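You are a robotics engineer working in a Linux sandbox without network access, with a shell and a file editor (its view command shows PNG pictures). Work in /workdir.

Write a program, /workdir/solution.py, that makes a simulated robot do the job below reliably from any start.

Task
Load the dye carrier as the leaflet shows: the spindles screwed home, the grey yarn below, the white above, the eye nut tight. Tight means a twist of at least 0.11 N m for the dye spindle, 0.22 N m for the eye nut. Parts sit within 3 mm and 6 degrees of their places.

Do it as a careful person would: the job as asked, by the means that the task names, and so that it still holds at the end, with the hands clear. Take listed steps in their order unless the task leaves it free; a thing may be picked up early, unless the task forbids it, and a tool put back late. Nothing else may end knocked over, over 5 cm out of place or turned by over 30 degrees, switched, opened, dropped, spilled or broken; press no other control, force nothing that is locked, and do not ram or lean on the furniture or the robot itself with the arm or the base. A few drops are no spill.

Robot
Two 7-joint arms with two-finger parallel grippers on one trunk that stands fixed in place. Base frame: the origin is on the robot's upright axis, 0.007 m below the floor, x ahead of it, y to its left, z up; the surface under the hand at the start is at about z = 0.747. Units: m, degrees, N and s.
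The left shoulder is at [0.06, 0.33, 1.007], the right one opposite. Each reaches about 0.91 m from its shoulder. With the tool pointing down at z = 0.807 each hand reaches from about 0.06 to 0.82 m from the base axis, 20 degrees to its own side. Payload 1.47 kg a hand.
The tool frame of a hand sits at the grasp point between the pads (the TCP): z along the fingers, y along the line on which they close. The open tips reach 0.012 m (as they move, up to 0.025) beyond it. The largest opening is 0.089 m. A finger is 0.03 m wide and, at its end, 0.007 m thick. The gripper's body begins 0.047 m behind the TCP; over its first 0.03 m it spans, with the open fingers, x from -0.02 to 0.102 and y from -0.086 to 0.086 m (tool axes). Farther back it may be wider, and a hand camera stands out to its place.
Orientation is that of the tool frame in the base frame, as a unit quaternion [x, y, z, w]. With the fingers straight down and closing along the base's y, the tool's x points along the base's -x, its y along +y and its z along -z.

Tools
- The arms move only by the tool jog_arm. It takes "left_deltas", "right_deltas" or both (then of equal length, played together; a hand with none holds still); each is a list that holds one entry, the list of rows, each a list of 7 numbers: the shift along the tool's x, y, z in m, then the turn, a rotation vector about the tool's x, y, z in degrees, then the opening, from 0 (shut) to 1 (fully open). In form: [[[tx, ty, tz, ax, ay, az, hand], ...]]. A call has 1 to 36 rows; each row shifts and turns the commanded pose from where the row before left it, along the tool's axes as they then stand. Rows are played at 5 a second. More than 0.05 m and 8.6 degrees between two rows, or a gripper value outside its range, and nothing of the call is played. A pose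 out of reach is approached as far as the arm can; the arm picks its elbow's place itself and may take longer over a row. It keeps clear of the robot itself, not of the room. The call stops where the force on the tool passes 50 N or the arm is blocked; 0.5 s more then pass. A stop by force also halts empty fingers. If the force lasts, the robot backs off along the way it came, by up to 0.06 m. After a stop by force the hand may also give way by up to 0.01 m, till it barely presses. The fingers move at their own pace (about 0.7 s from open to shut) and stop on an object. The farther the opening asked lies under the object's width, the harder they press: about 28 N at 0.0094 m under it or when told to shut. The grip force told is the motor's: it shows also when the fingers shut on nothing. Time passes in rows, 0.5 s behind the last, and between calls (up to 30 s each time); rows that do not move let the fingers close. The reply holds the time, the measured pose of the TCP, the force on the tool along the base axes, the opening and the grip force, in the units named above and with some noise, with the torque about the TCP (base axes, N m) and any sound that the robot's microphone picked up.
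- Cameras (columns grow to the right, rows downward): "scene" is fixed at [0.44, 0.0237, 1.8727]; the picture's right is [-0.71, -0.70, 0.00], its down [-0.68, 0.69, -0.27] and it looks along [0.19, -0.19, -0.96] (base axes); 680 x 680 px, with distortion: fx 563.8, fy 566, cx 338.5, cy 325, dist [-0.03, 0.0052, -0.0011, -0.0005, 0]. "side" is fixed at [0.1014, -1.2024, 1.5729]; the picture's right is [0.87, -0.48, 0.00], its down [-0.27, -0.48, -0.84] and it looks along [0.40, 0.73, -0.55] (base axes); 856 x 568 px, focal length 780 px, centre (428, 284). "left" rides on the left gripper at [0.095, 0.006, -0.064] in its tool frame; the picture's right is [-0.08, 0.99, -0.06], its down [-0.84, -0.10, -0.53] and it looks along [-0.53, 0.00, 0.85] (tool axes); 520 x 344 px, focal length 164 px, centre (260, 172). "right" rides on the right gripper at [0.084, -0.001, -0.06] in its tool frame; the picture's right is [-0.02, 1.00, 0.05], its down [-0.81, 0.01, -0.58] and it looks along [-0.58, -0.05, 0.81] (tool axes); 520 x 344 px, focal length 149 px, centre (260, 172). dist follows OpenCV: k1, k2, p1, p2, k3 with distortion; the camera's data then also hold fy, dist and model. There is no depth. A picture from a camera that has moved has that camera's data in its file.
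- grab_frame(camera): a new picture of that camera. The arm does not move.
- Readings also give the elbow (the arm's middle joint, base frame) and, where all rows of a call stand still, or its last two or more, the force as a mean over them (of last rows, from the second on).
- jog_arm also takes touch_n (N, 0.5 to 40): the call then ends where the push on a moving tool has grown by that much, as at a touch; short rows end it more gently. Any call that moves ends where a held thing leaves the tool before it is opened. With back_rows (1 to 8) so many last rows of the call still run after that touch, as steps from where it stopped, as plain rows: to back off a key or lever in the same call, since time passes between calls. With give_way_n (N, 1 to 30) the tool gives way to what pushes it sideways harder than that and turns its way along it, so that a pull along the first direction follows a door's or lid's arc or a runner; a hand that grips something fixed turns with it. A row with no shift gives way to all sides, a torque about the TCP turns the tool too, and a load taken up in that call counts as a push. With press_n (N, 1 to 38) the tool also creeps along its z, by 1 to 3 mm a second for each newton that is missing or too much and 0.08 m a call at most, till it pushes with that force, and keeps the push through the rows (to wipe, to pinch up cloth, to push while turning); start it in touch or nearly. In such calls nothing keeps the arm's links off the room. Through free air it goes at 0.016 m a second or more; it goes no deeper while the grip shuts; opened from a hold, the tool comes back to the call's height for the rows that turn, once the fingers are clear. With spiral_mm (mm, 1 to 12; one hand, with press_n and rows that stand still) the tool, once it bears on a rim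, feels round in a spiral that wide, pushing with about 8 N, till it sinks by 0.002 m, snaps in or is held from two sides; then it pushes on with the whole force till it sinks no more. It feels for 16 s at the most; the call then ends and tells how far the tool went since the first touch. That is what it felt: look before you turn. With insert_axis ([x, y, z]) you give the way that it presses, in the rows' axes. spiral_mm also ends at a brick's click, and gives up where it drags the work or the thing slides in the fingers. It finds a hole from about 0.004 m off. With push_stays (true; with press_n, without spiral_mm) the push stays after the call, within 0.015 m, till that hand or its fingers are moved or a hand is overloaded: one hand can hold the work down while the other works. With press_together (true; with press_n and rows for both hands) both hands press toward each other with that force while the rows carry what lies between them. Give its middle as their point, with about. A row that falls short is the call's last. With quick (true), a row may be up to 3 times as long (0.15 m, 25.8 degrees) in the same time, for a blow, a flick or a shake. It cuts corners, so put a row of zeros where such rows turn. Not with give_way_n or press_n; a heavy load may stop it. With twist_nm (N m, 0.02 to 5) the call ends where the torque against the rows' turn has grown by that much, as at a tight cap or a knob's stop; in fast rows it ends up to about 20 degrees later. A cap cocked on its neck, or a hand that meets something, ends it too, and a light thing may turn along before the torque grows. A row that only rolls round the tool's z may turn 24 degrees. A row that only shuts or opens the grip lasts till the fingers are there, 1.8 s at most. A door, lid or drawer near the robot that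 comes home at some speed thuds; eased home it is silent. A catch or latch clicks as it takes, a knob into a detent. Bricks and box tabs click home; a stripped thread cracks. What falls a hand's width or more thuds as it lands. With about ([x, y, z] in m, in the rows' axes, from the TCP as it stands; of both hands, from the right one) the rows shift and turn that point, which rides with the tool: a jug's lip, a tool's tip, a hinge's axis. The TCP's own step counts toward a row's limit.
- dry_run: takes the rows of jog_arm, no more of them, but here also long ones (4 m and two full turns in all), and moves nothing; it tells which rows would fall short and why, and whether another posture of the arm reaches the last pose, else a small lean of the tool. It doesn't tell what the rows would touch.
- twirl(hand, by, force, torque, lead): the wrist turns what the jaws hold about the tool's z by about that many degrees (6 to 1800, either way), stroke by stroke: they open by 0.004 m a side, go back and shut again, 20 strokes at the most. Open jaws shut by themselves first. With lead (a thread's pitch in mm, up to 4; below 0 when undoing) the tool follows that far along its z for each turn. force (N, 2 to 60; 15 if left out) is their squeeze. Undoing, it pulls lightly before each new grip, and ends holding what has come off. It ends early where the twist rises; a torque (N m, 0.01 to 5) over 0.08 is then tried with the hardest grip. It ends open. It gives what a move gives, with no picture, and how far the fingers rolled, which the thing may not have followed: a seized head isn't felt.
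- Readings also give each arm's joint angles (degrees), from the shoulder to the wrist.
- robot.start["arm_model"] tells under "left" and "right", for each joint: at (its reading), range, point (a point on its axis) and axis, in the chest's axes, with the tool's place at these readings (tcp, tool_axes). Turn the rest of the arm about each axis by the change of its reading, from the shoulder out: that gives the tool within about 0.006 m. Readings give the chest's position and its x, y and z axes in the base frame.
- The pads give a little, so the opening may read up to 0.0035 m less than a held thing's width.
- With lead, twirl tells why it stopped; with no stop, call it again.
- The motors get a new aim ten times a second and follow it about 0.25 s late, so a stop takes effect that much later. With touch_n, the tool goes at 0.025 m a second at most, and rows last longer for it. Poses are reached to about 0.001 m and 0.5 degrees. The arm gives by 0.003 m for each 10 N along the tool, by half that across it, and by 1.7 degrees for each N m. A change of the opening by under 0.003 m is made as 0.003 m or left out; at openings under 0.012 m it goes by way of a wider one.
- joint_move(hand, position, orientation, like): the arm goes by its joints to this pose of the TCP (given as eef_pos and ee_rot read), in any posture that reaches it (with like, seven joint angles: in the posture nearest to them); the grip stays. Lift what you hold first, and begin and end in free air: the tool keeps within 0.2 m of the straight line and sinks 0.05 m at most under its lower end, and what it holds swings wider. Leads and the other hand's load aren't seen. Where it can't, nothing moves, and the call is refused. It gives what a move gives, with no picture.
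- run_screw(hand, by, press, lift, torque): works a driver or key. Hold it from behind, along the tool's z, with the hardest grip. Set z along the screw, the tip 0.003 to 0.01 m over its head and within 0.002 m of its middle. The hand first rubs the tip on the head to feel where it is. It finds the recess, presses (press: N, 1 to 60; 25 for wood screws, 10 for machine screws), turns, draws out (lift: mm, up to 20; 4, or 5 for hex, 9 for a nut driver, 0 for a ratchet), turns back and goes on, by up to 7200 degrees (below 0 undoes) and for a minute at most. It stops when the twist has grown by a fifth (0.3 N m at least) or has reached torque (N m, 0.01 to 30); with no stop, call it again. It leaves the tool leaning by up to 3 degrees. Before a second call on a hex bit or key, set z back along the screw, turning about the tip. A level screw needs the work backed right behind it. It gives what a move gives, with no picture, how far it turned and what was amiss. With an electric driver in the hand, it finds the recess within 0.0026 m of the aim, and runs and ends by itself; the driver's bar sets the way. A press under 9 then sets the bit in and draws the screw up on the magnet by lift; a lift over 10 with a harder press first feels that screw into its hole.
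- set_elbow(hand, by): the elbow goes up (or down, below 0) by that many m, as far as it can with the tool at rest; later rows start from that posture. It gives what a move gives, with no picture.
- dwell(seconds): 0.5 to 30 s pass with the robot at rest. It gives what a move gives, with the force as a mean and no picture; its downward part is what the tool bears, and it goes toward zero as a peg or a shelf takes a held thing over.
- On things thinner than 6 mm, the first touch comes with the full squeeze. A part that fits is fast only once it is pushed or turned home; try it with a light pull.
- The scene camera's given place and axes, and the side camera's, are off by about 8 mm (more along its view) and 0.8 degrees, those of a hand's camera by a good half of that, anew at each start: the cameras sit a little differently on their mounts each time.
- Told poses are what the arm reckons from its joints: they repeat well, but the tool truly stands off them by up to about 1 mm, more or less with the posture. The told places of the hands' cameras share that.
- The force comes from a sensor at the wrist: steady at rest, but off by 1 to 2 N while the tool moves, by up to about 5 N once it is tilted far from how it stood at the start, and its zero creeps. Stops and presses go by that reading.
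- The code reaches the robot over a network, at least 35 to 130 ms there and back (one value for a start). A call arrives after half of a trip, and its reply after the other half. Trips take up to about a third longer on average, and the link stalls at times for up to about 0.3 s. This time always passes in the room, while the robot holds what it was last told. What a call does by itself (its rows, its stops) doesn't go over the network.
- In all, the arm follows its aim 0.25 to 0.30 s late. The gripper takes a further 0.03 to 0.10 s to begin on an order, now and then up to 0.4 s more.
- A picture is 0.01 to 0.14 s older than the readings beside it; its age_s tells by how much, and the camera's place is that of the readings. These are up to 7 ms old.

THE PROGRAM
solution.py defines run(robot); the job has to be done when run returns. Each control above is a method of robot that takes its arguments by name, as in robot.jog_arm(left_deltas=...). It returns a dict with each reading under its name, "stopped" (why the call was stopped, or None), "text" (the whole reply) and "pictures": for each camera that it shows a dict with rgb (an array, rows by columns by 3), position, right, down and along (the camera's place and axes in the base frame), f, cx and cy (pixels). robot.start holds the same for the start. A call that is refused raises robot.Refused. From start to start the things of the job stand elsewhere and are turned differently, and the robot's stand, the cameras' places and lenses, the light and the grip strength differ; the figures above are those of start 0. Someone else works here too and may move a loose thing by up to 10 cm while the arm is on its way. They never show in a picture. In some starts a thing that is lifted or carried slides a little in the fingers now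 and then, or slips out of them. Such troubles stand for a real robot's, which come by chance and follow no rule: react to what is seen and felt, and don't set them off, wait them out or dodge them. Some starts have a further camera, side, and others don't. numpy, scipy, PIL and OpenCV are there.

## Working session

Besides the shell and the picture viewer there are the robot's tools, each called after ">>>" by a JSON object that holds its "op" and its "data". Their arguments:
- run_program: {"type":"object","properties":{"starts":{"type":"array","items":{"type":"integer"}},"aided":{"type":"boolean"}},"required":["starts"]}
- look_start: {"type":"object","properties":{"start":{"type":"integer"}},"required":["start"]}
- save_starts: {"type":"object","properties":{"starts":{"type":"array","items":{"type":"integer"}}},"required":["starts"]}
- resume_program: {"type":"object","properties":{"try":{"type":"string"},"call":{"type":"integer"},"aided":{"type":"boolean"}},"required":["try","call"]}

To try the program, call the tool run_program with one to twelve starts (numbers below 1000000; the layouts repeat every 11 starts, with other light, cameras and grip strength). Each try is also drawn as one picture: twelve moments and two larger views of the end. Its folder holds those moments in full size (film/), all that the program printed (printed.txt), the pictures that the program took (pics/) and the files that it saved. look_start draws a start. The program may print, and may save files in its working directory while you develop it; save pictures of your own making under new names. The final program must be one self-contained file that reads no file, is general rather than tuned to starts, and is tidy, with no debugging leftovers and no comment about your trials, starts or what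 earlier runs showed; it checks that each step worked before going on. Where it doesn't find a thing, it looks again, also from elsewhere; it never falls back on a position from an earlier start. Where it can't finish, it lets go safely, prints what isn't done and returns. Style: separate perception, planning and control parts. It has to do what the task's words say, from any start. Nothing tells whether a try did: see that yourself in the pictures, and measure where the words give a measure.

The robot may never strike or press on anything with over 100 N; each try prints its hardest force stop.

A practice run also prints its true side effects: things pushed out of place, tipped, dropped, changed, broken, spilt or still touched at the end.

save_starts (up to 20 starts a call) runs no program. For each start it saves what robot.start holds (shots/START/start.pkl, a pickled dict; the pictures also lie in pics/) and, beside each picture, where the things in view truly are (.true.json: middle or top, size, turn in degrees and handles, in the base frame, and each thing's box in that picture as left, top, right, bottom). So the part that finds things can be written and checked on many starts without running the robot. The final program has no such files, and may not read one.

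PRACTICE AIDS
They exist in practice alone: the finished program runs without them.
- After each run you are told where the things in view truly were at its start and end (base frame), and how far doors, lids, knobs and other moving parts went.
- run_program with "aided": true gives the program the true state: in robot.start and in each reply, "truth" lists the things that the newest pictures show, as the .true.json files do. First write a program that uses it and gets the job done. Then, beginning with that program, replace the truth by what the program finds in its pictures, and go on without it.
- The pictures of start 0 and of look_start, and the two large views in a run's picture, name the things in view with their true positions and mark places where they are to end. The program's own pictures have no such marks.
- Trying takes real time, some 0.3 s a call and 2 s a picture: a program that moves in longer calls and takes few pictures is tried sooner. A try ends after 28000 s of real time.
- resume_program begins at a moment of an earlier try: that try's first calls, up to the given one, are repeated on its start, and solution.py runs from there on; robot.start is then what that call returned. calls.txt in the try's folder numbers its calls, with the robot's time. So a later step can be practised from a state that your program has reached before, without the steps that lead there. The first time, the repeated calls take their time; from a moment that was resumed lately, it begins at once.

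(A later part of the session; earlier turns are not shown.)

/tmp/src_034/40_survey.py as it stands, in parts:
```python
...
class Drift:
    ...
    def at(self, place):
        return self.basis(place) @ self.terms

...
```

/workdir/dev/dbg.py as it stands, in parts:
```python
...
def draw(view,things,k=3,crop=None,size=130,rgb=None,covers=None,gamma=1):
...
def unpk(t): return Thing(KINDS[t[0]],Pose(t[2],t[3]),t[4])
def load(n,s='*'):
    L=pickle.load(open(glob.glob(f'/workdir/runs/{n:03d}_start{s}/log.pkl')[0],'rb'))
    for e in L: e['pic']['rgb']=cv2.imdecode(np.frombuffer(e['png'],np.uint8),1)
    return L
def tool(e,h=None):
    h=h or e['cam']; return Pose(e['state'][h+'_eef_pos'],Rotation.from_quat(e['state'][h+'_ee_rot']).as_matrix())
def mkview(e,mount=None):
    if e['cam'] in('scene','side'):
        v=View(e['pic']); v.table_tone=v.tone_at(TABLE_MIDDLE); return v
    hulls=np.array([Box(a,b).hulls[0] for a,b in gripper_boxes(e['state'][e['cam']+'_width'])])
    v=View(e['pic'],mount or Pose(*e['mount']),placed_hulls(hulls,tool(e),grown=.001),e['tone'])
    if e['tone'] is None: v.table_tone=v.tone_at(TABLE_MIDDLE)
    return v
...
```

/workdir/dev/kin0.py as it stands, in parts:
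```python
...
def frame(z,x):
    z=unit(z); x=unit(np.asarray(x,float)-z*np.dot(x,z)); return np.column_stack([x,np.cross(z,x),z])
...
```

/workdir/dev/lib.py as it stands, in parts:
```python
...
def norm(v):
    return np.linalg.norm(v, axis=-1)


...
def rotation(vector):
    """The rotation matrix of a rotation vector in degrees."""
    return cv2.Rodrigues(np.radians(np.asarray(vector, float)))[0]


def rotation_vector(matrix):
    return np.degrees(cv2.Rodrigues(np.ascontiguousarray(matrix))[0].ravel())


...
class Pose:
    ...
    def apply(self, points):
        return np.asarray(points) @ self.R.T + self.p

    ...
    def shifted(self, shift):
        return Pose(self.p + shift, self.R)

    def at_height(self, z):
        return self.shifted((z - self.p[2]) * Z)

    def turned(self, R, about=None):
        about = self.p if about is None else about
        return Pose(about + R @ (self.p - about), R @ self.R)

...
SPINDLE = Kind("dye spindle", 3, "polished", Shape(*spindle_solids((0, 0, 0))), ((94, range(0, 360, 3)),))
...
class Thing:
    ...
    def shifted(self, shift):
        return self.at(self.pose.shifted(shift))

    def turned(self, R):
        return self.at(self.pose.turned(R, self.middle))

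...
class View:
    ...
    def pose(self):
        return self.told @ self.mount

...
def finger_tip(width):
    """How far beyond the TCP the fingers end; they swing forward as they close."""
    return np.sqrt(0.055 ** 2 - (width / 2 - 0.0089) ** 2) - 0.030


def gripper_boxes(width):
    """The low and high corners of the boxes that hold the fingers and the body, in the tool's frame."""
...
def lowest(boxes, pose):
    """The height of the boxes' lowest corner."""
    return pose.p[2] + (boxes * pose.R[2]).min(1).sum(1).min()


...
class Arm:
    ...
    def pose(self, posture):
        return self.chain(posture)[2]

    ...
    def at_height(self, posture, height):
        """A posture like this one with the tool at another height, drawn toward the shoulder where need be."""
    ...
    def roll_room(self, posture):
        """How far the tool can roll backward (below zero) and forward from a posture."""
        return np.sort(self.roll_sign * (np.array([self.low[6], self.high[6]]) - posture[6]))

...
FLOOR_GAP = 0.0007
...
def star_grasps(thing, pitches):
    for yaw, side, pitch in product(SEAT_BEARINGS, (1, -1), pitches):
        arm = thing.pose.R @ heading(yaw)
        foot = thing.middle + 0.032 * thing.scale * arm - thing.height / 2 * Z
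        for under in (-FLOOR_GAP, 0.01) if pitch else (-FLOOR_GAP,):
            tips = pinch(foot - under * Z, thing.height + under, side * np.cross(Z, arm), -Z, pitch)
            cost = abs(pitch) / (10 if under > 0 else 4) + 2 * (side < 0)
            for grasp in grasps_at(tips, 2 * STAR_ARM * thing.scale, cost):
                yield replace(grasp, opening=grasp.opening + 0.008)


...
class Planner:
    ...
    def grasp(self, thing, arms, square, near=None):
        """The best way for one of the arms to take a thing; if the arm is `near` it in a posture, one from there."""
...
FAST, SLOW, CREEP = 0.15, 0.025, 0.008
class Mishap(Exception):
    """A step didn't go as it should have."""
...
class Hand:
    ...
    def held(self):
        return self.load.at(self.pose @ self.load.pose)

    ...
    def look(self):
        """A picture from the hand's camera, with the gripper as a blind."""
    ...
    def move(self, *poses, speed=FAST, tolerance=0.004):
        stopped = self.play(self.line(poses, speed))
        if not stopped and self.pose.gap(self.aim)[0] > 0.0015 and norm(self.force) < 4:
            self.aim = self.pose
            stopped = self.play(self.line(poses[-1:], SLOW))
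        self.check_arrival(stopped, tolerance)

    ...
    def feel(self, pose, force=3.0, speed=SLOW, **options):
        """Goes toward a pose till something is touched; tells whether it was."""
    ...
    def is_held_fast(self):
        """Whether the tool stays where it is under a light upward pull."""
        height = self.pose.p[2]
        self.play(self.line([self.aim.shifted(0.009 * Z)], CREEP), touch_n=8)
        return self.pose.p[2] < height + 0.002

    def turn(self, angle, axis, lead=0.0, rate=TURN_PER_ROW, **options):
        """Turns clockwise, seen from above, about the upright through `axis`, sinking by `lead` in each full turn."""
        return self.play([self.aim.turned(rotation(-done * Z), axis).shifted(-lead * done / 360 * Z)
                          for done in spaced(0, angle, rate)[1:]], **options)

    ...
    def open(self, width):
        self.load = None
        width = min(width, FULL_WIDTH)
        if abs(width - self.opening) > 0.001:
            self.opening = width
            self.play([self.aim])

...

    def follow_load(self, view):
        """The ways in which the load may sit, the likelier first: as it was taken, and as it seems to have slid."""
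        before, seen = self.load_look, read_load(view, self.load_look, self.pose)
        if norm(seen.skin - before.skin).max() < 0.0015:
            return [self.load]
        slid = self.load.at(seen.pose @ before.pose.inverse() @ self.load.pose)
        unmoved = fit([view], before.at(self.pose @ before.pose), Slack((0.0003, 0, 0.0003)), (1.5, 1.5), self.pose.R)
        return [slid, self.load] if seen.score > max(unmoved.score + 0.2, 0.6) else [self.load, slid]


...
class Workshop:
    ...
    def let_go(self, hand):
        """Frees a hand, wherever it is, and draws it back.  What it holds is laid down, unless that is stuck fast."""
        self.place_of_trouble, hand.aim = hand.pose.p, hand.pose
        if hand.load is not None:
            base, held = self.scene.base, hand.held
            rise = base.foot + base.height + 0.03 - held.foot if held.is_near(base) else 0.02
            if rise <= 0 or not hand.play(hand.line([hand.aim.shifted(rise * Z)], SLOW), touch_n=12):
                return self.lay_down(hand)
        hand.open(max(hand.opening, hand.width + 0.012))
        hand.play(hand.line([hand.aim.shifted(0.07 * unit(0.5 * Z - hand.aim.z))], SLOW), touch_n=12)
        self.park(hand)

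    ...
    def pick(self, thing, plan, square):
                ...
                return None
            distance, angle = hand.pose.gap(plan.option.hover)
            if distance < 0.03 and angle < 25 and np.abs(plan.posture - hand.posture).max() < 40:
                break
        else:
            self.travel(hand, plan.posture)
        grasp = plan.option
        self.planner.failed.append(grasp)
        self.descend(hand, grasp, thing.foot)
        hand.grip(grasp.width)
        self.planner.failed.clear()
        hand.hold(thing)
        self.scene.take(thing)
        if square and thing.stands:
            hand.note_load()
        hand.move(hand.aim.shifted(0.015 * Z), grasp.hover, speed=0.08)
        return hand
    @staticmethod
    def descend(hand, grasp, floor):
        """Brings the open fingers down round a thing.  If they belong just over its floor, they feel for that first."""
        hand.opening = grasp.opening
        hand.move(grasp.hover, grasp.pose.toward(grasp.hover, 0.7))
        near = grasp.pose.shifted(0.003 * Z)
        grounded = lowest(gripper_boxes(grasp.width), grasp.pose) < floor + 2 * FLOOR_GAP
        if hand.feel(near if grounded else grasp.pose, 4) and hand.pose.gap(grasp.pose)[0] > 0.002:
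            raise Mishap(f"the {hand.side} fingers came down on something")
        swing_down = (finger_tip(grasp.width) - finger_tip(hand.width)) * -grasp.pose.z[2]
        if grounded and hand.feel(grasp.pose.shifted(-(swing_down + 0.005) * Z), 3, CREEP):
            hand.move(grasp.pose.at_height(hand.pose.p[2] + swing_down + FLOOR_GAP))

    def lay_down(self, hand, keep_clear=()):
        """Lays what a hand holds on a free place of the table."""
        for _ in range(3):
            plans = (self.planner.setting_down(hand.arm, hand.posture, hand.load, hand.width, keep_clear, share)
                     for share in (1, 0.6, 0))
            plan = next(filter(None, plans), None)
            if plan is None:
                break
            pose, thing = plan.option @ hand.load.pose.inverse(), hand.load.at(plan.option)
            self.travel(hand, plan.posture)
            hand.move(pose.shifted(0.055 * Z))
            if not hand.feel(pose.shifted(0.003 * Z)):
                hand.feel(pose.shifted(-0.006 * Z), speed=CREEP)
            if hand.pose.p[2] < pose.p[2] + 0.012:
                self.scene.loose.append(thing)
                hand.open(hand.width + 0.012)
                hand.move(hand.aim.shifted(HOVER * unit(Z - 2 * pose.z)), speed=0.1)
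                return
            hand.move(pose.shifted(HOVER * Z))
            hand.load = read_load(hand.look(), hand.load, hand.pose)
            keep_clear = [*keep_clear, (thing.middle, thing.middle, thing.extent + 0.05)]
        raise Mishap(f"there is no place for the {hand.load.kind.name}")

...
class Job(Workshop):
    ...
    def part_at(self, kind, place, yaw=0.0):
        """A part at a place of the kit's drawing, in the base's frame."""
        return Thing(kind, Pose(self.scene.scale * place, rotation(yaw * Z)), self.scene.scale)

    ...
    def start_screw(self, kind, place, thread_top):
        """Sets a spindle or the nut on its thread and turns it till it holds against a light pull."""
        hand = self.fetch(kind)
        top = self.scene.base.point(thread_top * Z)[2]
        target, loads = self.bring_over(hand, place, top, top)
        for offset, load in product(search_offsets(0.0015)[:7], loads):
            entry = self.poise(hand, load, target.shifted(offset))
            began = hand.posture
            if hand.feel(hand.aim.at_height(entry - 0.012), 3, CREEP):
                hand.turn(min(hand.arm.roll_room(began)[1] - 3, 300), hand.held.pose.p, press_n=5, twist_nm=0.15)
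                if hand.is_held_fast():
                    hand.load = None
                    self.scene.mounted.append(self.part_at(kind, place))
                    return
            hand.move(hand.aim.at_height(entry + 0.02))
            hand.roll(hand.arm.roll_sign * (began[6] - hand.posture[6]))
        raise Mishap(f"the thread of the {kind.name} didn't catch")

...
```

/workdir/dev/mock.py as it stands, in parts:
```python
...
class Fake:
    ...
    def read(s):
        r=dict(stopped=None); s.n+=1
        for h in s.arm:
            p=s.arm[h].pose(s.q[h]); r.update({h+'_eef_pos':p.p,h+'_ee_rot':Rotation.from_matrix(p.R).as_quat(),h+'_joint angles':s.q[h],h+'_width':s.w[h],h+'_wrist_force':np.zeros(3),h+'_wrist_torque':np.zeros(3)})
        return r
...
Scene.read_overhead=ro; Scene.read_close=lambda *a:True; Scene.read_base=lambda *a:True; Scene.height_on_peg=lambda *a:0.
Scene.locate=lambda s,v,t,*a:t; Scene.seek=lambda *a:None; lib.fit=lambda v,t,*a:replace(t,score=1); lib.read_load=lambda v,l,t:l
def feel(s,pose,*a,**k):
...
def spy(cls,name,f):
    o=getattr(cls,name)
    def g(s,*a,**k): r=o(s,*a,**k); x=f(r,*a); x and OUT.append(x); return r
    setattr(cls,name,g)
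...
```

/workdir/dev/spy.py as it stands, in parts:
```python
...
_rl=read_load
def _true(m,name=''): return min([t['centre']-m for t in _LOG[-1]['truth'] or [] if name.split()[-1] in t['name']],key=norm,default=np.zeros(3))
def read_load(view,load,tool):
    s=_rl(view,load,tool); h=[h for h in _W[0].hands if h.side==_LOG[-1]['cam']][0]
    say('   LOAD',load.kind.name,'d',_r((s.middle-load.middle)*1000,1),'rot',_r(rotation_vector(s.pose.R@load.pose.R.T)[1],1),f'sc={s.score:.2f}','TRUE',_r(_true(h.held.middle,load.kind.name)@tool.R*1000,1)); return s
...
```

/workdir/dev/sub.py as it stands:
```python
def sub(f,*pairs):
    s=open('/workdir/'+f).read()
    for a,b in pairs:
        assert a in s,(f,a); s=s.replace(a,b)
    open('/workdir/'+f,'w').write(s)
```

```bash
cd /workdir && cat > /tmp/a.py <<'E'
exec(open('dev/dbg.py').read())
L=load(34,48); ims=[]
for i in (63,64):
    e=L[i]; v=mkview(e); th=[]
    if e['load']: l=unpk(e['load']); th=[l.at(tool(e)@l.pose)]
    else: th=[unpk(t) for t in e['things'] if 'white' in t[0] or 'rack' in t[0]]
    ims.append(cv2.resize(draw(v,th,k=2),None,fx=.75,fy=.75,interpolation=cv2.INTER_AREA))
cv2.imwrite('v/a.png',np.hstack(ims)[:,:,::-1])
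print([t for t in L[63]['truth'] if 'white' in t['name']])
E
python3 /tmp/a.py; cat src/40_survey.py
```

```text
[{'name': 'white trial package', 'centre': [0.487, -0.009, 0.859], 'size': [0.051, 0.051, 0.044], 'yaw': -112.0, 'tilt': 0, 'foot_top_z': [0.837, 0.881]}, {'name': 'white trial package', 'centre': [0.56, 0.206, 0.778], 'size': [0.051, 0.051, 0.044], 'yaw': -111.0, 'tilt': 21, 'foot_top_z': [0.746, 0.81]}, {'name': 'white trial package', 'centre': [0.723, -0.042, 0.77], 'size': [0.051, 0.051, 0.044], 'yaw': 58.0, 'tilt': 0, 'foot_top_z': [0.749, 0.792]}]
# ======================================================================================================================
# Perception: what lies on the table
# ======================================================================================================================

TABLE_GUESS = 0.742
TABLE_MIDDLE = np.array(list(product(spaced(0.35, 0.85, 0.02), spaced(-0.56, 0.56, 0.02), [TABLE_GUESS])))
SEARCH_ORDER = ((SPACER, WASHER), (WHITE, GREY), (STAR,), (CONE, SPINDLE, NUT))
PARTS = [kind for kinds in SEARCH_ORDER for kind in kinds]
SCALES = (0.93, 0.98, 1.03, 1.08)
SPINDLE_TILTS = (74, 78, 82, 85, 88, 91, 94, 97, 101, 106)
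LEAST_MATCH = {"steel": 0.36, "polished": 0.45, "wood": 0.6, "print": 0.55, "grey": 0.42, "white": 0.42,
               "black": 0.42, "orange": 0.3, "yellow": 0.3}


def blobs(mask, least_area):
    """The masks of the connected patches of at least this area, largest first."""
    _, labels, stats, _ = cv2.connectedComponentsWithStats(mask.astype(np.uint8))
    areas = stats[1:, cv2.CC_STAT_AREA]
    return [labels == 1 + k for k in np.argsort(-areas)[:16] if areas[k] >= least_area]


def round_peak(values, radius):
    """The mask of a disc round the highest value."""
    return cv2.circle(np.zeros(values.shape, np.uint8), cv2.minMaxLoc(values)[3], int(radius), 1, -1)


def best_of(things):
    return max(things, key=lambda thing: thing.score, default=None)


def is_found(thing):
    return thing is not None and thing.score >= LEAST_MATCH[thing.kind.colour]


def ways_to_lie(thing, in_doubt):
    """Guesses at how a thing lies: about as thought or, if that is in doubt, in any way that looks alike from afar."""
    if in_doubt and (thing.kind is NUT or thing.kind.shape is PACKAGE):
        return [thing.turned(R @ thing.pose.R.T).resting_on(thing.foot) for R in thing.kind.attitudes()]
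    turns = (0,) if thing.stands and len(thing.kind.rests[0][1]) == 1 else (-3, 0, 3)
    flips = (0, 180) if in_doubt and thing.kind is SPINDLE else (0,)
    return [thing.turned(rotation((turn + flip) * Z)) for turn, flip in product(turns, flips)]


def look_alikes(thing, floor):
    """Ways to lie that a first match can't tell apart: a spindle with an end propped up, the nut a little turned."""
    if thing.kind is SPINDLE:
        across, tilt = unit(np.cross(Z, thing.pose.z)), angle_between(thing.pose.z, Z)
        return [thing.turned(rotation((lean - tilt) * across)).resting_on(floor) for lean in SPINDLE_TILTS]
    return [thing.turned(rotation(turn * Z)) for turn in range(-32, 33, 8)] if thing.kind is NUT else []


def table_corners(view):
    """The corners of the table's top in a picture from above."""
    top = cv2.morphologyEx((view.colours["table"] > 0.5).astype(np.uint8), cv2.MORPH_OPEN, disc(3))
    return cv2.convexHull(cv2.findNonZero(blobs(top, 1)[0].astype(np.uint8)))[:, 0]


class Survey:
    """Finds things in a zone of one picture.  Pixels that one thing explains aren't used again.

    A thing's middle may lie up to `leeway` pixels off the patch that shows of it.
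    """

    def __init__(self, view, table, zone, disproved=(), leeway=3):
        self.view, self.table, self.zone, self.disproved, self.leeway = view, table, zone > 0, disproved, leeway

    def strike_out(self, thing, grown=1):
        self.zone &= ~self.view.silhouette(thing, grown)

    def best_in(self, blob, kind, scale, paint):
        """The thing of this kind that fits best with its middle within the blob's box."""
        left, top, width, height = cv2.boundingRect(blob.astype(np.uint8))
        guesses = []
        for attitude in kind.attitudes():
            thing = Thing(kind, Pose(R=attitude), scale).resting_on(self.table + (BLOCK_TOP if kind is STAR else 0))
            middle = self.view.on_plane((left + width / 2, top + height / 2), thing.middle[2])
            guesses.append(thing.shifted(middle - thing.middle))
        return match_any(self.view, guesses, paint, np.array([width, height]) // 2 + self.leeway)

    def candidates(self, kind, scale, known):
        """The best thing of a kind in each patch of its colour.  `known` keeps them from call to call."""
        view = self.view
        paint = view.colours[kind.colour] * self.zone
        for thing in self.disproved:
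            if thing.kind is kind:
                paint *= ~view.silhouette(thing)
        sample = Thing(kind, Pose(view.on_plane(view.centre, self.table)), scale)
        mask = cv2.morphologyEx((paint > 0.5).astype(np.uint8), cv2.MORPH_CLOSE, disc(2))
        for patch in blobs(mask, 0.15 * view.silhouette(sample).sum()):
            key = kind, np.flatnonzero(patch).tobytes()
            if key not in known:
                known[key] = self.best_in(patch, kind, scale, paint)
            yield known[key]

    def find(self, wanted, scale):
        """The things whose kinds are listed (one entry for each thing), the best matches first."""
        wanted, found, known = list(wanted), [], {}
        while wanted:
            best = best_of(thing for kind in dict.fromkeys(wanted) for thing in self.candidates(kind, scale, known))
            if not is_found(best):
                break
            found.append(best)
            wanted.remove(best.kind)
            self.strike_out(best)
            known = {key: thing for key, thing in known.items() if not thing.is_near(best)}
        return found

    def find_large(self, kind, blob, paint, scales=SCALES):
        """A large thing, with its size."""
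        sized = [fit([self.view], self.best_in(blob, kind, scale, paint), Slack(turn=(0, 0, 5), scale=0.05), (5, 3, 2))
                 for scale in scales]
        thing = best_of(replace(thing, score=match_near(self.view, [thing], 0).score) for thing in sized)
        if not is_found(thing):
            return None
        self.strike_out(thing, 3 if kind is LEAFLET else 1)
        return thing

    def find_base(self, kind=BASE, scales=SCALES):
        paint = self.view.colours["steel"] * self.zone
        radius = PLATE_RADIUS * self.view.pixels_per_metre(TABLE_MIDDLE.mean(0))
        inner, outer = (disc(share * radius).astype(np.float32) for share in (1.0, 1.35))
        inside, within = (cv2.filter2D(paint, -1, kernel) for kernel in (inner, outer))
        roundness = inside / inner.sum() - (within - inside) / (outer.sum() - inner.sum())
        return self.find_large(kind, round_peak(roundness, radius / 2), paint, scales)

    def find_leaflet(self):
        paint = self.view.colours["print"]
        side = int(0.2 * self.view.pixels_per_metre(TABLE_MIDDLE.mean(0)))
        density = cv2.blur(paint * self.zone, (side, side))
        for _ in range(3):
            peak = round_peak(density, side)
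            leaflet = self.find_large(LEAFLET, peak, paint)
            if leaflet is not None:
                return leaflet
            density[peak > 0] = 0
        return None

    def find_block(self, star):
        near = cv2.circle(np.zeros(self.zone.shape, np.uint8), np.rint(self.view.project(star.middle)).astype(int),
                          int(0.03 * self.view.pixels_per_metre(star.middle)), 1, -1)
        paint = np.maximum(self.view.colours["wood"], self.view.silhouette(star))
        return self.best_in(near, BLOCK, star.scale, paint)

    def find_rack(self, scale):
        """Wood may have the table's colour, so the rack is sought by its holes and edges."""
        view = self.view
        holes = ((view.colours["hole"] > 0.5) & self.zone).astype(np.uint8)
        places = blobs(cv2.dilate(holes, disc(0.04 * view.pixels_per_metre(TABLE_MIDDLE.mean(0)))), 1)
        racks = (self.best_in(place, RACK, scale, view.colours["wood"]) for place in places)
        rack = best_of(match_near(view, [fit([view], rack, Slack(turn=(0, 0, 3), scale=0.04))], 0) for rack in racks)
        return rack if is_found(rack) else None


class Drift:
    """The error of the places that the overhead camera gives, learnt from things that a hand has seen as well."""
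    SPREAD = np.array([0.02, 0.02, 0.015, 0.015])

    def __init__(self):
        self.pairs, self.terms = {}, np.zeros(4)

    def basis(self, place):
        x, y, _ = place - TABLE_MIDDLE.mean(0)
        return np.array([[1, 0, x, -y], [0, 1, y, x], [0, 0, 0, 0]]) * self.SPREAD

    def at(self, place):
        return self.basis(place) @ self.terms

    def learn(self, surveyed, seen):
        self.pairs[tuple(surveyed)] = self.basis(surveyed), level(seen - surveyed)
        bases, errors = map(np.array, zip(*self.pairs.values()))
        weights = np.ones(len(errors))
        for _ in range(5):
            weighted = bases * weights[:, None, None] / 0.003 ** 2
            normal = np.einsum("nij,nik->jk", weighted, bases) + np.eye(4)
            self.terms = np.linalg.solve(normal, np.einsum("nij,ni->j", weighted, errors))
            weights = 1 / (1 + (norm(bases @ self.terms - errors) / 0.004) ** 2)


class Scene:
    """What is known of the table and the things on it.

    `mounted` parts are in the base's frame.  `surveyed` holds the places that the overhead camera gave, and `unseen`
    the things that no hand has looked at since.  `missed` are things that weren't there when a hand looked.
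    """

    def __init__(self):
        self.table, self.corners = TABLE_GUESS, None
        self.base, self.base_measured = None, False
        self.mounted, self.loose, self.fixtures = [], [], {}
        self.drift, self.surveyed, self.unseen, self.missed = Drift(), {}, set(), []

    @property
    def scale(self):
        return self.base.scale

    @property
    def on_base(self):
        return [thing.at(self.base.pose @ thing.pose) for thing in self.mounted]

    @property
    def carrier(self):
        """The base and the spindles in it, as one thing."""
        return replace(self.base, kind=CARRIERS[sum(thing.kind is SPINDLE for thing in self.mounted)])

    def parts(self, kind):
        return [thing for thing in self.loose if thing.kind is kind]

    def wanted(self, kinds):
        """One entry for each part of these kinds that isn't mounted yet."""
        return [kind for kind in kinds for _ in range(kind.count - sum(thing.kind is kind for thing in self.mounted))]

    def things(self, but=()):
        everything = [self.base, *self.on_base, *self.loose, *self.fixtures.values()]
        return [thing for thing in everything if thing is not None and thing not in but]

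    def covers(self, target):
        """The hulls of the neighbours that may hide some of a thing."""
        near = [thing.hulls(-0.0003) for thing in self.things([target]) if thing.is_near(target, 0.02)]
        return np.concatenate(near) if near else None

    def edge_distance(self, point):
        """How far inside the table's edge a point is."""
        return cv2.pointPolygonTest(self.corners[:, :2].astype(np.float32), tuple(map(float, point[:2])), True)

    def floor_under(self, thing, tolerance):
        """The height of the table, the block or the base's plate if the thing lies on it, else of its own foot."""
        on_plate = thing.kind is not BASE and norm(level(thing.middle - self.base.middle)) < self.base.radius
        steps = [PLATE_TOP] if on_plate else [0, BLOCK_TOP] if thing.kind is STAR else [0]
        floor = min((self.table + step * self.scale for step in steps), key=lambda z: abs(z - thing.foot))
        return floor if thing.foot - floor < tolerance else thing.foot

    def forget_survey(self, thing):
        self.surveyed.pop(thing, None)
        self.unseen.discard(thing)

    def take(self, thing):
        self.forget_survey(thing)
        self.loose.remove(thing)

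    def set_table(self, z):
        for thing in self.things():
            thing.pose = thing.pose.shifted((z - self.table) * Z)
        self.table = z

    def set_scale(self, scale):
        for thing in [self.base, *self.loose]:
            thing.scale = scale

    def survey_error(self, place):
        """What has to be added to a place that the overhead camera gives."""
        return self.drift.at(place) + (self.table - TABLE_GUESS) * Z

    def as_surveyed(self, thing):
        return thing.shifted(-self.survey_error(thing.middle))

    def correct_unseen(self):
        for thing in self.unseen:
            place = self.surveyed[thing]
            thing.pose = thing.pose.shifted(place + self.survey_error(place) - thing.middle)

    def read_overhead(self, view):
        """Finds everything anew in a picture from above that no arm is in."""
        corners = table_corners(view)
        zone = cv2.fillConvexPoly(np.zeros(view.size[::-1], np.uint8), corners, 1)
        survey = Survey(view, TABLE_GUESS, zone, list(map(self.as_surveyed, self.missed)))
        leaflet = survey.find_leaflet()
        if self.base_measured:
            self.follow_base(survey)
        else:
            self.base = survey.find_base()
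        if self.base is None:
            return
        self.corners = view.on_plane(corners, TABLE_GUESS)
        self.loose = [thing for kinds in SEARCH_ORDER for thing in survey.find(self.wanted(kinds), self.scale)]
        fixtures = list(filter(None, [leaflet, survey.find_rack(self.scale)]))
        if BLOCK not in self.fixtures:
            fixtures += map(survey.find_block, self.parts(STAR))
        self.fixtures.update({thing.kind: thing for thing in fixtures})
        fresh = self.loose + fixtures + ([] if self.base_measured else [self.base])
        self.surveyed = {thing: thing.middle for thing in fresh}
        self.unseen = set(fresh)
        self.correct_unseen()

    def follow_base(self, survey):
        """Strikes the base and its parts out of a survey, and notices if it has been moved."""
        view, base = survey.view, self.carrier
        seen = match_near(view, [self.as_surveyed(base)], 0.012)
        found = Survey(view, TABLE_GUESS, survey.zone).find_base(base.kind, (self.scale,))
        if found is not None and norm(level(found.middle - seen.middle)) > 0.012 and found.score > seen.score:
            yaw = bearing(base.pose.x) + wrapped(bearing(found.pose.x) - bearing(base.pose.x), 120)
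            seen = found.at(Pose(found.pose.p, rotation(yaw * Z)))
            self.base.pose = seen.pose.shifted(self.survey_error(seen.middle))
        for thing in [seen] + [thing.at(seen.pose @ thing.pose) for thing in self.mounted]:
            survey.strike_out(thing, 4)

    def seek(self, view, kind):
        """Looks for a part of this kind in all of a hand's picture, also on the base's plate."""
        pixels = np.dstack(np.meshgrid(*map(np.arange, view.size)))
        places = view.on_plane(pixels, self.table)
        zone = norm(level(places - view.pose.p)) < 0.35
        for a, b in zip(self.corners, np.roll(self.corners, 1, 0)):
            inward = np.cross(Z, b - a)
            zone &= ((places - a) @ inward) * ((self.corners.mean(0) - a) @ inward) > 0
        known = [replace(self.base, kind=POST_AND_BOSSES), *self.things([self.base])]
        view = copy(view)
        view.blinds = np.concatenate([view.blinds] + [thing.hulls() for thing in known])
        survey = Survey(view, self.table, zone, self.missed, leeway=12)
        for thing in known:
            survey.strike_out(thing)
        for thing in survey.find([kind] * 3, self.scale):
            found = self.locate(view, thing, 0.005, 0.015)
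            if found and found.score > (0.55 if kind is NUT else 0.7) and view.shows(found.skin).mean() > 0.35:
                self.loose.append(found)
                return

    def lies_alone(self, thing, place):
        """Whether a thing, if it were at this place, would have nothing under it to prop it up."""
        footprint = cKDTree(place.skin[:, :2])
        return all(footprint.query(other.skin[:, :2])[0].min() > 0.006
                   for other in self.things([thing]) if other.kind is not LEAFLET and other.is_near(place))

    def locate(self, view, thing, distance, tolerance, in_doubt=False):
        """Seeks a thing near its place in a hand's picture.  `tolerance` is how far off heights may seem in it."""
        covers = self.covers(thing)
        found = match_near(view, ways_to_lie(thing, in_doubt), distance, covers)
        if not is_found(found):
            return None
        doubt = 0.25 * self.lies_alone(thing, found)

        def refined(guess, rise, lean, reaches=(2, 1.5) if thing.kind is SPINDLE else (4, 3, 2, 1.5)):
            guess = match_near(view, ways_to_lie(guess, False), 0.012, covers)
            guess = fit([view], guess, Slack((0.004, 0.004, rise), (lean, lean, 5)), reaches, covers=covers)
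            sight = guess.middle - view.pose.p
            return guess.shifted(sight * (self.floor_under(guess, tolerance) - guess.foot) / sight[2])

        def merit(guess):
            clarity = fit([view], guess, Slack(), (1.5,), covers=covers).score
            return clarity + match_near(view, [guess], 0, covers).score - doubt * ramp(guess.propping, 0, 3)

        lean = 0 if found.stands else 15 if thing.kind is NUT else 4
        others = [refined(guess, 0.0002, lean / 50) for guess in look_alikes(found, self.table)]
        if thing.kind is STAR:
            propped = refined(found, 0.008, 6, (8, 6, 5, 4, 3, 2, 1.5))
            others = [propped] if propped.propping > 3 else []
        return max([refined(found, 0.008, lean), *others], key=merit)

    def read_close(self, view, target, tolerance):
        """Brings a thing and its neighbours up to date from a hand's picture.  Tells whether it is there."""
        near = [thing for thing in [*self.loose, *self.fixtures.values()]
                if thing is not target and thing.kind is not LEAFLET and thing.is_near(target, 0.08)
                and view.shows(thing.skin[::10]).mean() > 0.7]
        for thing in [target, *near]:
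            distance = 0.05 if not self.drift.pairs else 0.02 if thing in self.unseen or thing is target else 0.01
            found = self.locate(view, thing, distance, tolerance, in_doubt=thing is target)
            if found is None and thing is target:
                self.missed.append(replace(target))
                return False
            if found is not None:
                thing.pose, thing.score = found.pose, found.score
                self.unseen.discard(thing)
                if thing in self.surveyed:
                    self.drift.learn(self.surveyed[thing], thing.middle)
                    self.correct_unseen()
        return True

    def read_base(self, view, held=None):
        """Brings the base's place up to date from a calibrated hand's picture.  Tells whether it is there."""
        base, best = self.carrier, None
        for start in (base, match_near(view, [base], 0.03)):
            covers = [part.at(start.pose @ part.pose).hulls(0.001) for part in self.mounted if part.kind is not SPINDLE]
            covers += [] if held is None else [held.hulls(0.002)]
            found = fit([view], start, Slack((0.003, 0.003, 0), (0, 0, 2)), (5, 3, 2, 1.5, 1.5),
                        covers=np.concatenate(covers) if covers else None)
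            best = found if best is None or found.score > best.score + 0.1 else best
        if best.score < 0.48:
            return False
        self.base.pose, self.base.score = best.pose, best.score
        return True

    def height_on_peg(self, view, part):
        """How far above its place a part (in the base's frame) sits on its peg, or None if it isn't there."""
        rises = spaced(-0.006, self.base.height - part.foot, 0.002)
        part = part.at(self.base.pose @ part.pose)
        paint, covers = view.colours[part.kind.colour], self.covers(part)
        scores = np.array([match(view, part.shifted(rise * Z), paint, 1, covers).score for rise in rises])
        scores *= scores >= np.where(rises < 0.012, LEAST_MATCH[part.kind.colour], 0.55)
        return rises[scores.argmax()] if scores.any() else None


def read_load(view, load, tool):
    """How a held thing seems to sit between the pads, along which it may have slid and turned; in the tool's frame."""
    held, best = load.at(tool @ load.pose), None
    slides = [tool.R @ (x, 0, z) for x, z in product(spaced(-0.012, 0.012, 0.003), (-0.005, 0, 0.005, 0.01))]
    leans = [held.turned(rotation(lean * tool.y)) for lean in ((0, -6, 6, -12, 12) if load.kind is SPINDLE else (0,))]
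    paint = view.colours[load.kind.colour]
    starts = [max(map(lean.shifted, slides), key=lambda guess: match(view, guess, paint, 1).score) for lean in leans]
    for start in (held, *starts):
        start = start.shifted(-((start.middle - held.middle) @ tool.y) * tool.y)
        found = fit([view], start, Slack((0.004, 0, 0.004), (0, 4, 0)), (5, 3, 2, 1.5, 1.5), tool.R)
        best = found if best is None or found.score > best.score + 0.1 else best
    return best.at(tool.inverse() @ best.pose)
```

View /workdir/v/a.png

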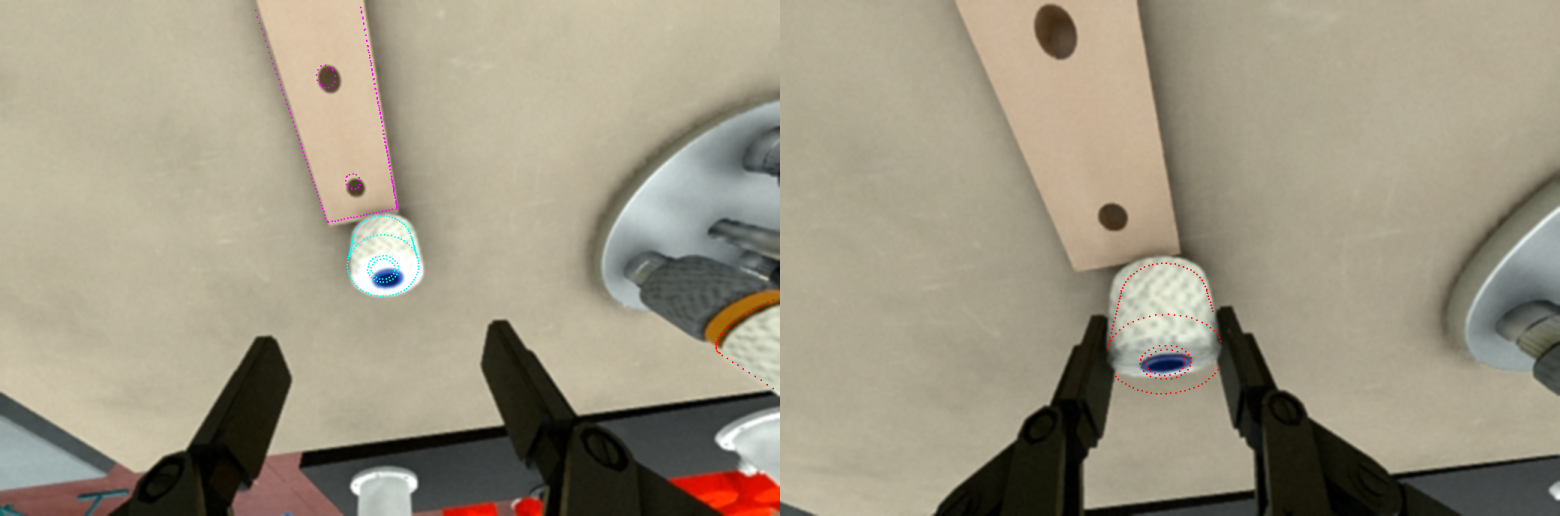

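```bash
cd /workdir && cp dev/lib.py /tmp/lib_old.py && grep -n "PAD_HALF\|PALM\b" src/50_arm.py | head; sed -n '/^def finger_tip/,/^class Arm/p' src/50_arm.py; cat > /tmp/e.py <<'E'
exec(open('dev/sub.py').read())
sub('src/40_survey.py',
('''def read_load(view, load, tool):
    """How a held thing seems to sit between the pads, along which it may have slid and turned; in the tool's frame."""
''','''def read_load(view, load, tool, upset=False):
    """How a held thing seems to sit in the tool's frame.  It may have slid and turned in the pads: far, if `upset`."""
'''),
('''    leans = [held.turned(rotation(lean * tool.y)) for lean in ((0, -6, 6, -12, 12) if load.kind is SPINDLE else (0,))]
''','''    most, pads = 36 if upset else 12 if load.kind is SPINDLE else 0, tool.apply(0.01 * Z)
    leans = [held.turned(rotation(lean * tool.y), pads) for lean in sorted(range(-most, most + 1, 6), key=abs)]
'''))
sub('src/70_hand.py',
('''    def follow_load(self, view):''','''    def find_load(self):
        """Sees how the load sits after something has gone wrong with it."""
        seen = read_load(self.look(), self.load, self.pose, upset=True)
        if seen.score > 0.5:
            self.load = seen

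    def follow_load(self, view):'''))
sub('src/80_job.py',
('''touch_n=12):
                return self.lay_down(hand)''','''touch_n=12):
                hand.find_load()
                return self.lay_down(hand)'''),
('''        grounded = lowest(gripper_boxes(grasp.width), grasp.pose) < floor + 2 * FLOOR_GAP
''','''        grounded = any(abs(lowest(gripper_boxes(grasp.width), grasp.pose) - floor) < 2 * FLOOR_GAP for floor in floors)
'''),
('def descend(hand, grasp, floor):','def descend(hand, grasp, floors):'),
('just over its floor, they','just over a floor, they'),
('self.descend(hand, grasp, thing.foot)','self.descend(hand, grasp, (thing.foot, self.scene.table))'),
('''        swing_down = (finger_tip(grasp.width) - finger_tip(hand.width)) * -grasp.pose.z[2]
        if grounded and hand.feel(grasp.pose.shifted(-(swing_down + 0.005) * Z), 3, CREEP):
            hand.move(grasp.pose.at_height(hand.pose.p[2] + swing_down + FLOOR_GAP))
''','''        if grounded:
            swing_down = (finger_tip(grasp.width) - finger_tip(hand.width)) * -grasp.pose.z[2]
            felt = hand.feel(grasp.pose.shifted(-(swing_down + 0.005) * Z), 3, CREEP)
            hand.move(grasp.pose.at_height(hand.pose.p[2] + swing_down + FLOOR_GAP) if felt else grasp.pose)
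'''),
('''        """Lays what a hand holds on a free place of the table."""
        for _ in range(3):
''','''        """Lays what a hand holds on a free place of the table.  If it touches down early, two more places are tried."""
        for last in (False, False, True):
'''),
('if hand.pose.p[2] < pose.p[2] + 0.012:','if last or hand.pose.p[2] < pose.p[2] + 0.012:'),
('            hand.load = read_load(hand.look(), hand.load, hand.pose)\n','            hand.find_load()\n'))
sub('src/60_plan.py',
('''        for under in (-FLOOR_GAP, 0.01) if pitch else (-FLOOR_GAP,):
''','''        for under in (-FLOOR_GAP, 0.01 if pitch else 0.004):
'''),
('cost = abs(pitch) / (10 if under > 0 else 4) + 2 * (side < 0)','cost = (abs(pitch) / 10 if under > 0 else abs(pitch) / 4 + 0.5) + 2 * (side < 0)'))
sub('src/90_load.py',
('''            if hand.feel(hand.aim.at_height(entry - 0.012), 3, CREEP):
                hand.turn(min(hand.arm.roll_room(began)[1] - 3, 300), hand.held.pose.p, press_n=5, twist_nm=0.15)
                if hand.is_held_fast():
                    hand.load = None
                    self.scene.mounted.append(self.part_at(kind, place))
                    return
''','''            if not hand.feel(hand.aim.at_height(entry - 0.014), 3, CREEP):
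                raise Mishap(f"the {kind.name} didn't meet its thread")
            hand.turn(min(hand.arm.roll_room(began)[1] - 3, 300), hand.held.pose.p, press_n=5, twist_nm=0.15)
            if hand.is_held_fast():
                hand.load = None
                self.scene.mounted.append(self.part_at(kind, place))
                return
'''))
sub('dev/spy.py',('def read_load(view,load,tool):\n    s=_rl(view,load,tool)','def read_load(view,load,tool,**k):\n    s=_rl(view,load,tool,**k)'))
sub('dev/mock.py',('lambda v,l,t:l','lambda v,l,t,**k:l'))
E
python3 /tmp/e.py; ./build.sh; cat > dev/t_load.py <<'E'
exec(open('dev/dbg.py').read())
sys.path.insert(0,'/tmp'); import lib_old
def d(a,b): return f'{np.round((a.middle-b.middle)*1000,1)} {rotation_vector(a.pose.R@b.pose.R.T)[1]:.1f} sc {a.score:.2f}'
lib_old.SPINDLE=SPINDLE
for n,s in [(34,49),(28,23),(28,30),(34,48),(34,44),(34,50),(29,33),(29,37),(28,22)]:
    L=load(n,s); k=0
    for i,e in enumerate(L):
        if not e['load']: continue
        l=unpk(e['load']); T=tool(e)
        if 'lay_down' in e['tag'] and k<2 or (n,s,i)==(34,48,64):
            k+=1; v=mkview(e); t=time.time(); r=read_load(v,l,T,True); print('UPSET',n,s,i,d(r,l),round(time.time()-t,1))
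        elif l.kind is SPINDLE and 'lay_down' not in e['tag']:
            v=mkview(e); a=read_load(v,l,T); b=lib_old.read_load(v,l,T)
            if norm(a.skin-b.skin).max()>.0005: print('DIFF',n,s,i,e['tag'],'new',d(a,l),'old',d(b,l))
        elif s in(44,50) and 'bring_over' in e['tag']:
            r=read_load(mkview(e),l,T,True)
            if norm(r.skin-l.skin).max()>.003: print('calm',n,s,i,l.kind.name,d(r,l))
E
python3 dev/t_load.py
```

```text
6:PAD_HALF = 0.015
7:PALM = 0.047
23:    finger = np.array([[(-PAD_HALF, side, tip - 0.018), (PAD_HALF, side + 0.0075, tip)],
27:    body = np.array([[(-0.024, -0.055, -0.065), (0.024, 0.055, -PALM)],
def finger_tip(width):
    """How far beyond the TCP the fingers end; they swing forward as they close."""
    return np.sqrt(0.055 ** 2 - (width / 2 - 0.0089) ** 2) - 0.030


def gripper_boxes(width):
    """The low and high corners of the boxes that hold the fingers and the body, in the tool's frame."""
    tip, side = finger_tip(width), width / 2
    finger = np.array([[(-PAD_HALF, side, tip - 0.018), (PAD_HALF, side + 0.0075, tip)],
                       [(-0.016, side, tip - 0.045), (0.016, side + 0.016, tip - 0.018)],
                       [(-0.019, side, tip - 0.062), (0.019, side + 0.032, tip - 0.045)],
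                       [(-0.022, side, -0.095), (0.022, 0.058 + 0.37 * width, tip - 0.062)]])
    body = np.array([[(-0.024, -0.055, -0.065), (0.024, 0.055, -PALM)],
                     [(-0.030, -0.058, -0.085), (0.030, 0.058, -0.065)],
                     [(-0.041, -0.058, -0.160), (0.041, 0.058, -0.085)],
                     [(-0.058, -0.022, -0.130), (0.0, 0.022, -0.082)]])
    return np.concatenate([finger, np.sort(finger * (1, -1, 1), axis=1), body])


def box_distances(boxes, points):
    """The distance of each point from the nearest box; below zero inside."""
    out = np.abs(points[:, None] - boxes.mean(1)) - (boxes[:, 1] - boxes[:, 0]) / 2
    return (norm(np.maximum(out, 0)) + np.minimum(out.max(2), 0)).min(1)


def lowest(boxes, pose):
    """The height of the boxes' lowest corner."""
    return pose.p[2] + (boxes * pose.R[2]).min(1).sum(1).min()


def segment_distances(points, a, b):
    share = np.clip((points - a) @ (b - a) / max((b - a) @ (b - a), 1e-12), 0, 1)
    return norm(points - a - share[:, None] * (b - a))


def tube(a, b, radius):
    """Points on a round limb between two points."""
    ball = radius * unit([way for way in product((-1, 0, 1), repeat=3) if any(way)])
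    return np.vstack([a + along * unit(b - a) + ball for along in spaced(0, norm(b - a), 0.03)])


class Arm:Traceback (most recent call last):
  File "/workdir/dev/t_load.py", line 13, in <module>
    v=mkview(e); a=read_load(v,l,T); b=lib_old.read_load(v,l,T)
                   ~~~~~~~~~^^^^^^^
  File "/workdir/dev/lib.py", line 1075, in read_load
    leans = [held.turned(rotation(lean * tool.y), pads) for lean in sorted(range(-most, most + 1, 6), key=abs)]
             ~~~~~~~~~~~^^^^^^^^^^^^^^^^^^^^^^^^^^^^^^^
TypeError: Thing.turned() takes 2 positional arguments but 3 were given
```

```bash
cd /workdir && sed -n '/^class Thing/,$p' src/20_shapes.py | grep -A3 "def turned"; cat > /tmp/e.py <<'E'
exec(open('dev/sub.py').read())
sub('src/40_survey.py',
('''    leans = [held.turned(rotation(lean * tool.y), pads) for lean in sorted(range(-most, most + 1, 6), key=abs)]
''','''    leans = [held.at(held.pose.turned(rotation(lean * tool.y), pads))
             for lean in sorted(range(-most, most + 1, 6), key=abs)]
'''))
E
python3 /tmp/e.py; ./build.sh; python3 dev/t_load.py
```

```text
    def turned(self, R):
        return self.at(self.pose.turned(R, self.middle))

    def resting_on(self, z):
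UPSET 34 49 18 [-26.9  -0.   -4.9] -35.3 sc 0.92 1.2
UPSET 34 49 19 [-29.5  -0.    1.6] -30.6 sc 0.88 1.1
UPSET 28 23 21 [-17.3   0.    0.8] -23.8 sc 0.80 1.1
DIFF 28 23 37 pass_over/note_load/look new [-0.2  0.  -1.4] -0.1 sc 0.74 old [-5.3  0.  -1.3] 5.8 sc 0.84
UPSET 28 30 24 [-18.7   0.   -3.6] -29.3 sc 0.85 1.1
UPSET 28 30 25 [-23.7  -0.   -4. ] -29.8 sc 0.88 1.1
UPSET 34 48 64 [3.2 0.  1.1] 17.3 sc 0.68 1.0
calm 34 44 41 grey package [-2.1 -0.   1.3] -1.0 sc 0.63
calm 34 44 45 package spacer [-3.9 -0.   1.8] -3.1 sc 0.61
calm 34 44 53 package spacer [-2.5 -0.   0.8] -1.5 sc 0.76
calm 34 44 57 white package [-0.7  0.   8.8] -30.9 sc 0.69
calm 34 44 74 sealing cone [-0.  -0.  -2.9] -0.5 sc 0.78
calm 34 44 86 star plate [ 1.5 -0.  -2.9] -0.4 sc 0.75
calm 34 44 90 thick washer [-3.5  0.   2.1] -0.4 sc 0.91
calm 34 44 97 eye nut [-4.7  0.   4.1] 13.8 sc 0.85
calm 34 50 34 grey package [-2.1  0.   1.3] -1.0 sc 0.78
calm 34 50 47 package spacer [-3.8 -0.   3.7] -2.2 sc 0.66
calm 34 50 51 package spacer [-3.8  0.   2. ] -2.0 sc 0.86
calm 34 50 56 package spacer [-2.2  0.   1.4] -1.8 sc 0.82
calm 34 50 76 sealing cone [-2.4  0.   1.5] -0.7 sc 0.67
calm 34 50 95 thick washer [-6.   0.   5.2] -1.6 sc 0.71
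calm 34 50 100 eye nut [-2.6  0.   3. ] 1.5 sc 0.85
DIFF 29 37 15 start_screw/bring_over/look new [-1.1 -0.  -6.6] 4.0 sc 0.94 old [-1.4  0.  -6.3] 4.2 sc 0.94
DIFF 28 22 14 fetch/pass_over/look new [-4.5  0.  -4.5] -8.1 sc 0.68 old [-4.9  0.  -3.2] -7.5 sc 0.69
```

```bash
cd /workdir && cat > /tmp/e.py <<'E'
exec(open('dev/sub.py').read())
sub('src/40_survey.py',
('''def read_load(view, load, tool, upset=False):
    """How a held thing seems to sit in the tool's frame.  It may have slid and turned in the pads: far, if `upset`."""
''','''def read_load(view, load, tool, most_lean=12):
    """How a held thing seems to sit, in the tool's frame.  It may have slid along the pads, a spindle also swung."""
'''),
('''most, pads = 36 if upset else 12 if load.kind is SPINDLE else 0, tool''','''most, pads = most_lean if load.kind is SPINDLE else 0, tool'''))
sub('src/70_hand.py',('upset=True','most_lean=42'))
E
python3 /tmp/e.py; sed -i 's/T,True)/T,42)/' dev/t_load.py;  ./go 'MAX_MISHAPS=14; STOP_AT=4; RESUME=("034_start49",82)'
```

```text
(no output)
```

>>> {"op": "resume_program", "data": {"try": "034_start49", "call": 82, "aided": true}}

```text
start 49: the program ran to its end; ended at 288 s after 69 calls; force stops 0; side effects: none; picture: runs/038_start49/film.png
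truly, at the start (base frame, m): carrier base middle [0.643, 0.049, 0.831], turned -97.0 degrees; grey trial package middle [0.702, -0.172, 0.762], turned 40.0 degrees; white trial package middle [0.482, 0.293, 0.762], turned 132.0 degrees; package spacer middle [0.788, 0.097, 0.743], turned -161.0 degrees; sealing cone middle [0.822, -0.207, 0.745], turned 24.0 degrees; grey trial package middle [0.465, -0.051, 0.762], turned 122.0 degrees; white trial package middle [0.479, 0.157, 0.762], turned -78.0 degrees; package spacer middle [0.561, 0.303, 0.743], turned 68.0 degrees; sealing cone middle [0.526, -0.282, 0.745], turned -100.0 degrees; grey trial package middle [0.612, 0.367, 0.762], turned 158.0 degrees; white trial package middle [0.808, 0.218, 0.762], turned 121.0 degrees; package spacer middle [0.905, 0.336, 0.743], turned 123.0 degrees; sealing cone middle [0.734, 0.388, 0.745], turned 83.0 degrees; star plate middle [0.782, -0.353, 0.755], turned -94.0 degrees; thick washer middle [0.707, -0.258, 0.743], turned 158.0 degrees; dye spindle middle [0.69, 0.461, 0.751], turned -15.0 degrees
truly, at the end (base frame, m): carrier base middle [0.569, 0.008, 0.831], turned -101.0 degrees; grey trial package middle [0.702, -0.172, 0.762], turned 40.0 degrees; white trial package middle [0.482, 0.293, 0.762], turned 132.0 degrees; package spacer middle [0.788, 0.097, 0.743], turned -161.0 degrees; sealing cone middle [0.822, -0.207, 0.745], turned 24.0 degrees; grey trial package middle [0.418, -0.246, 0.762], turned 100.0 degrees; white trial package middle [0.479, 0.157, 0.762], turned -78.0 degrees; package spacer middle [0.561, 0.303, 0.743], turned 68.0 degrees; sealing cone middle [0.526, -0.282, 0.745], turned -100.0 degrees; grey trial package middle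 [0.612, 0.367, 0.762], turned 158.0 degrees; white trial package middle [0.808, 0.218, 0.762], turned 121.0 degrees; package spacer middle [0.905, 0.336, 0.743], turned 123.0 degrees; sealing cone middle [0.734, 0.388, 0.745], turned 83.0 degrees; star plate middle [0.782, -0.353, 0.755], turned -94.0 degrees; thick washer middle [0.707, -0.258, 0.743], turned 158.0 degrees; dye spindle middle [0.69, 0.461, 0.751], turned -15.0 degrees
                                      ^^^^^^^^^^^^^^^^^^^^^^^^^^^^^
SystemError: dev stop
```

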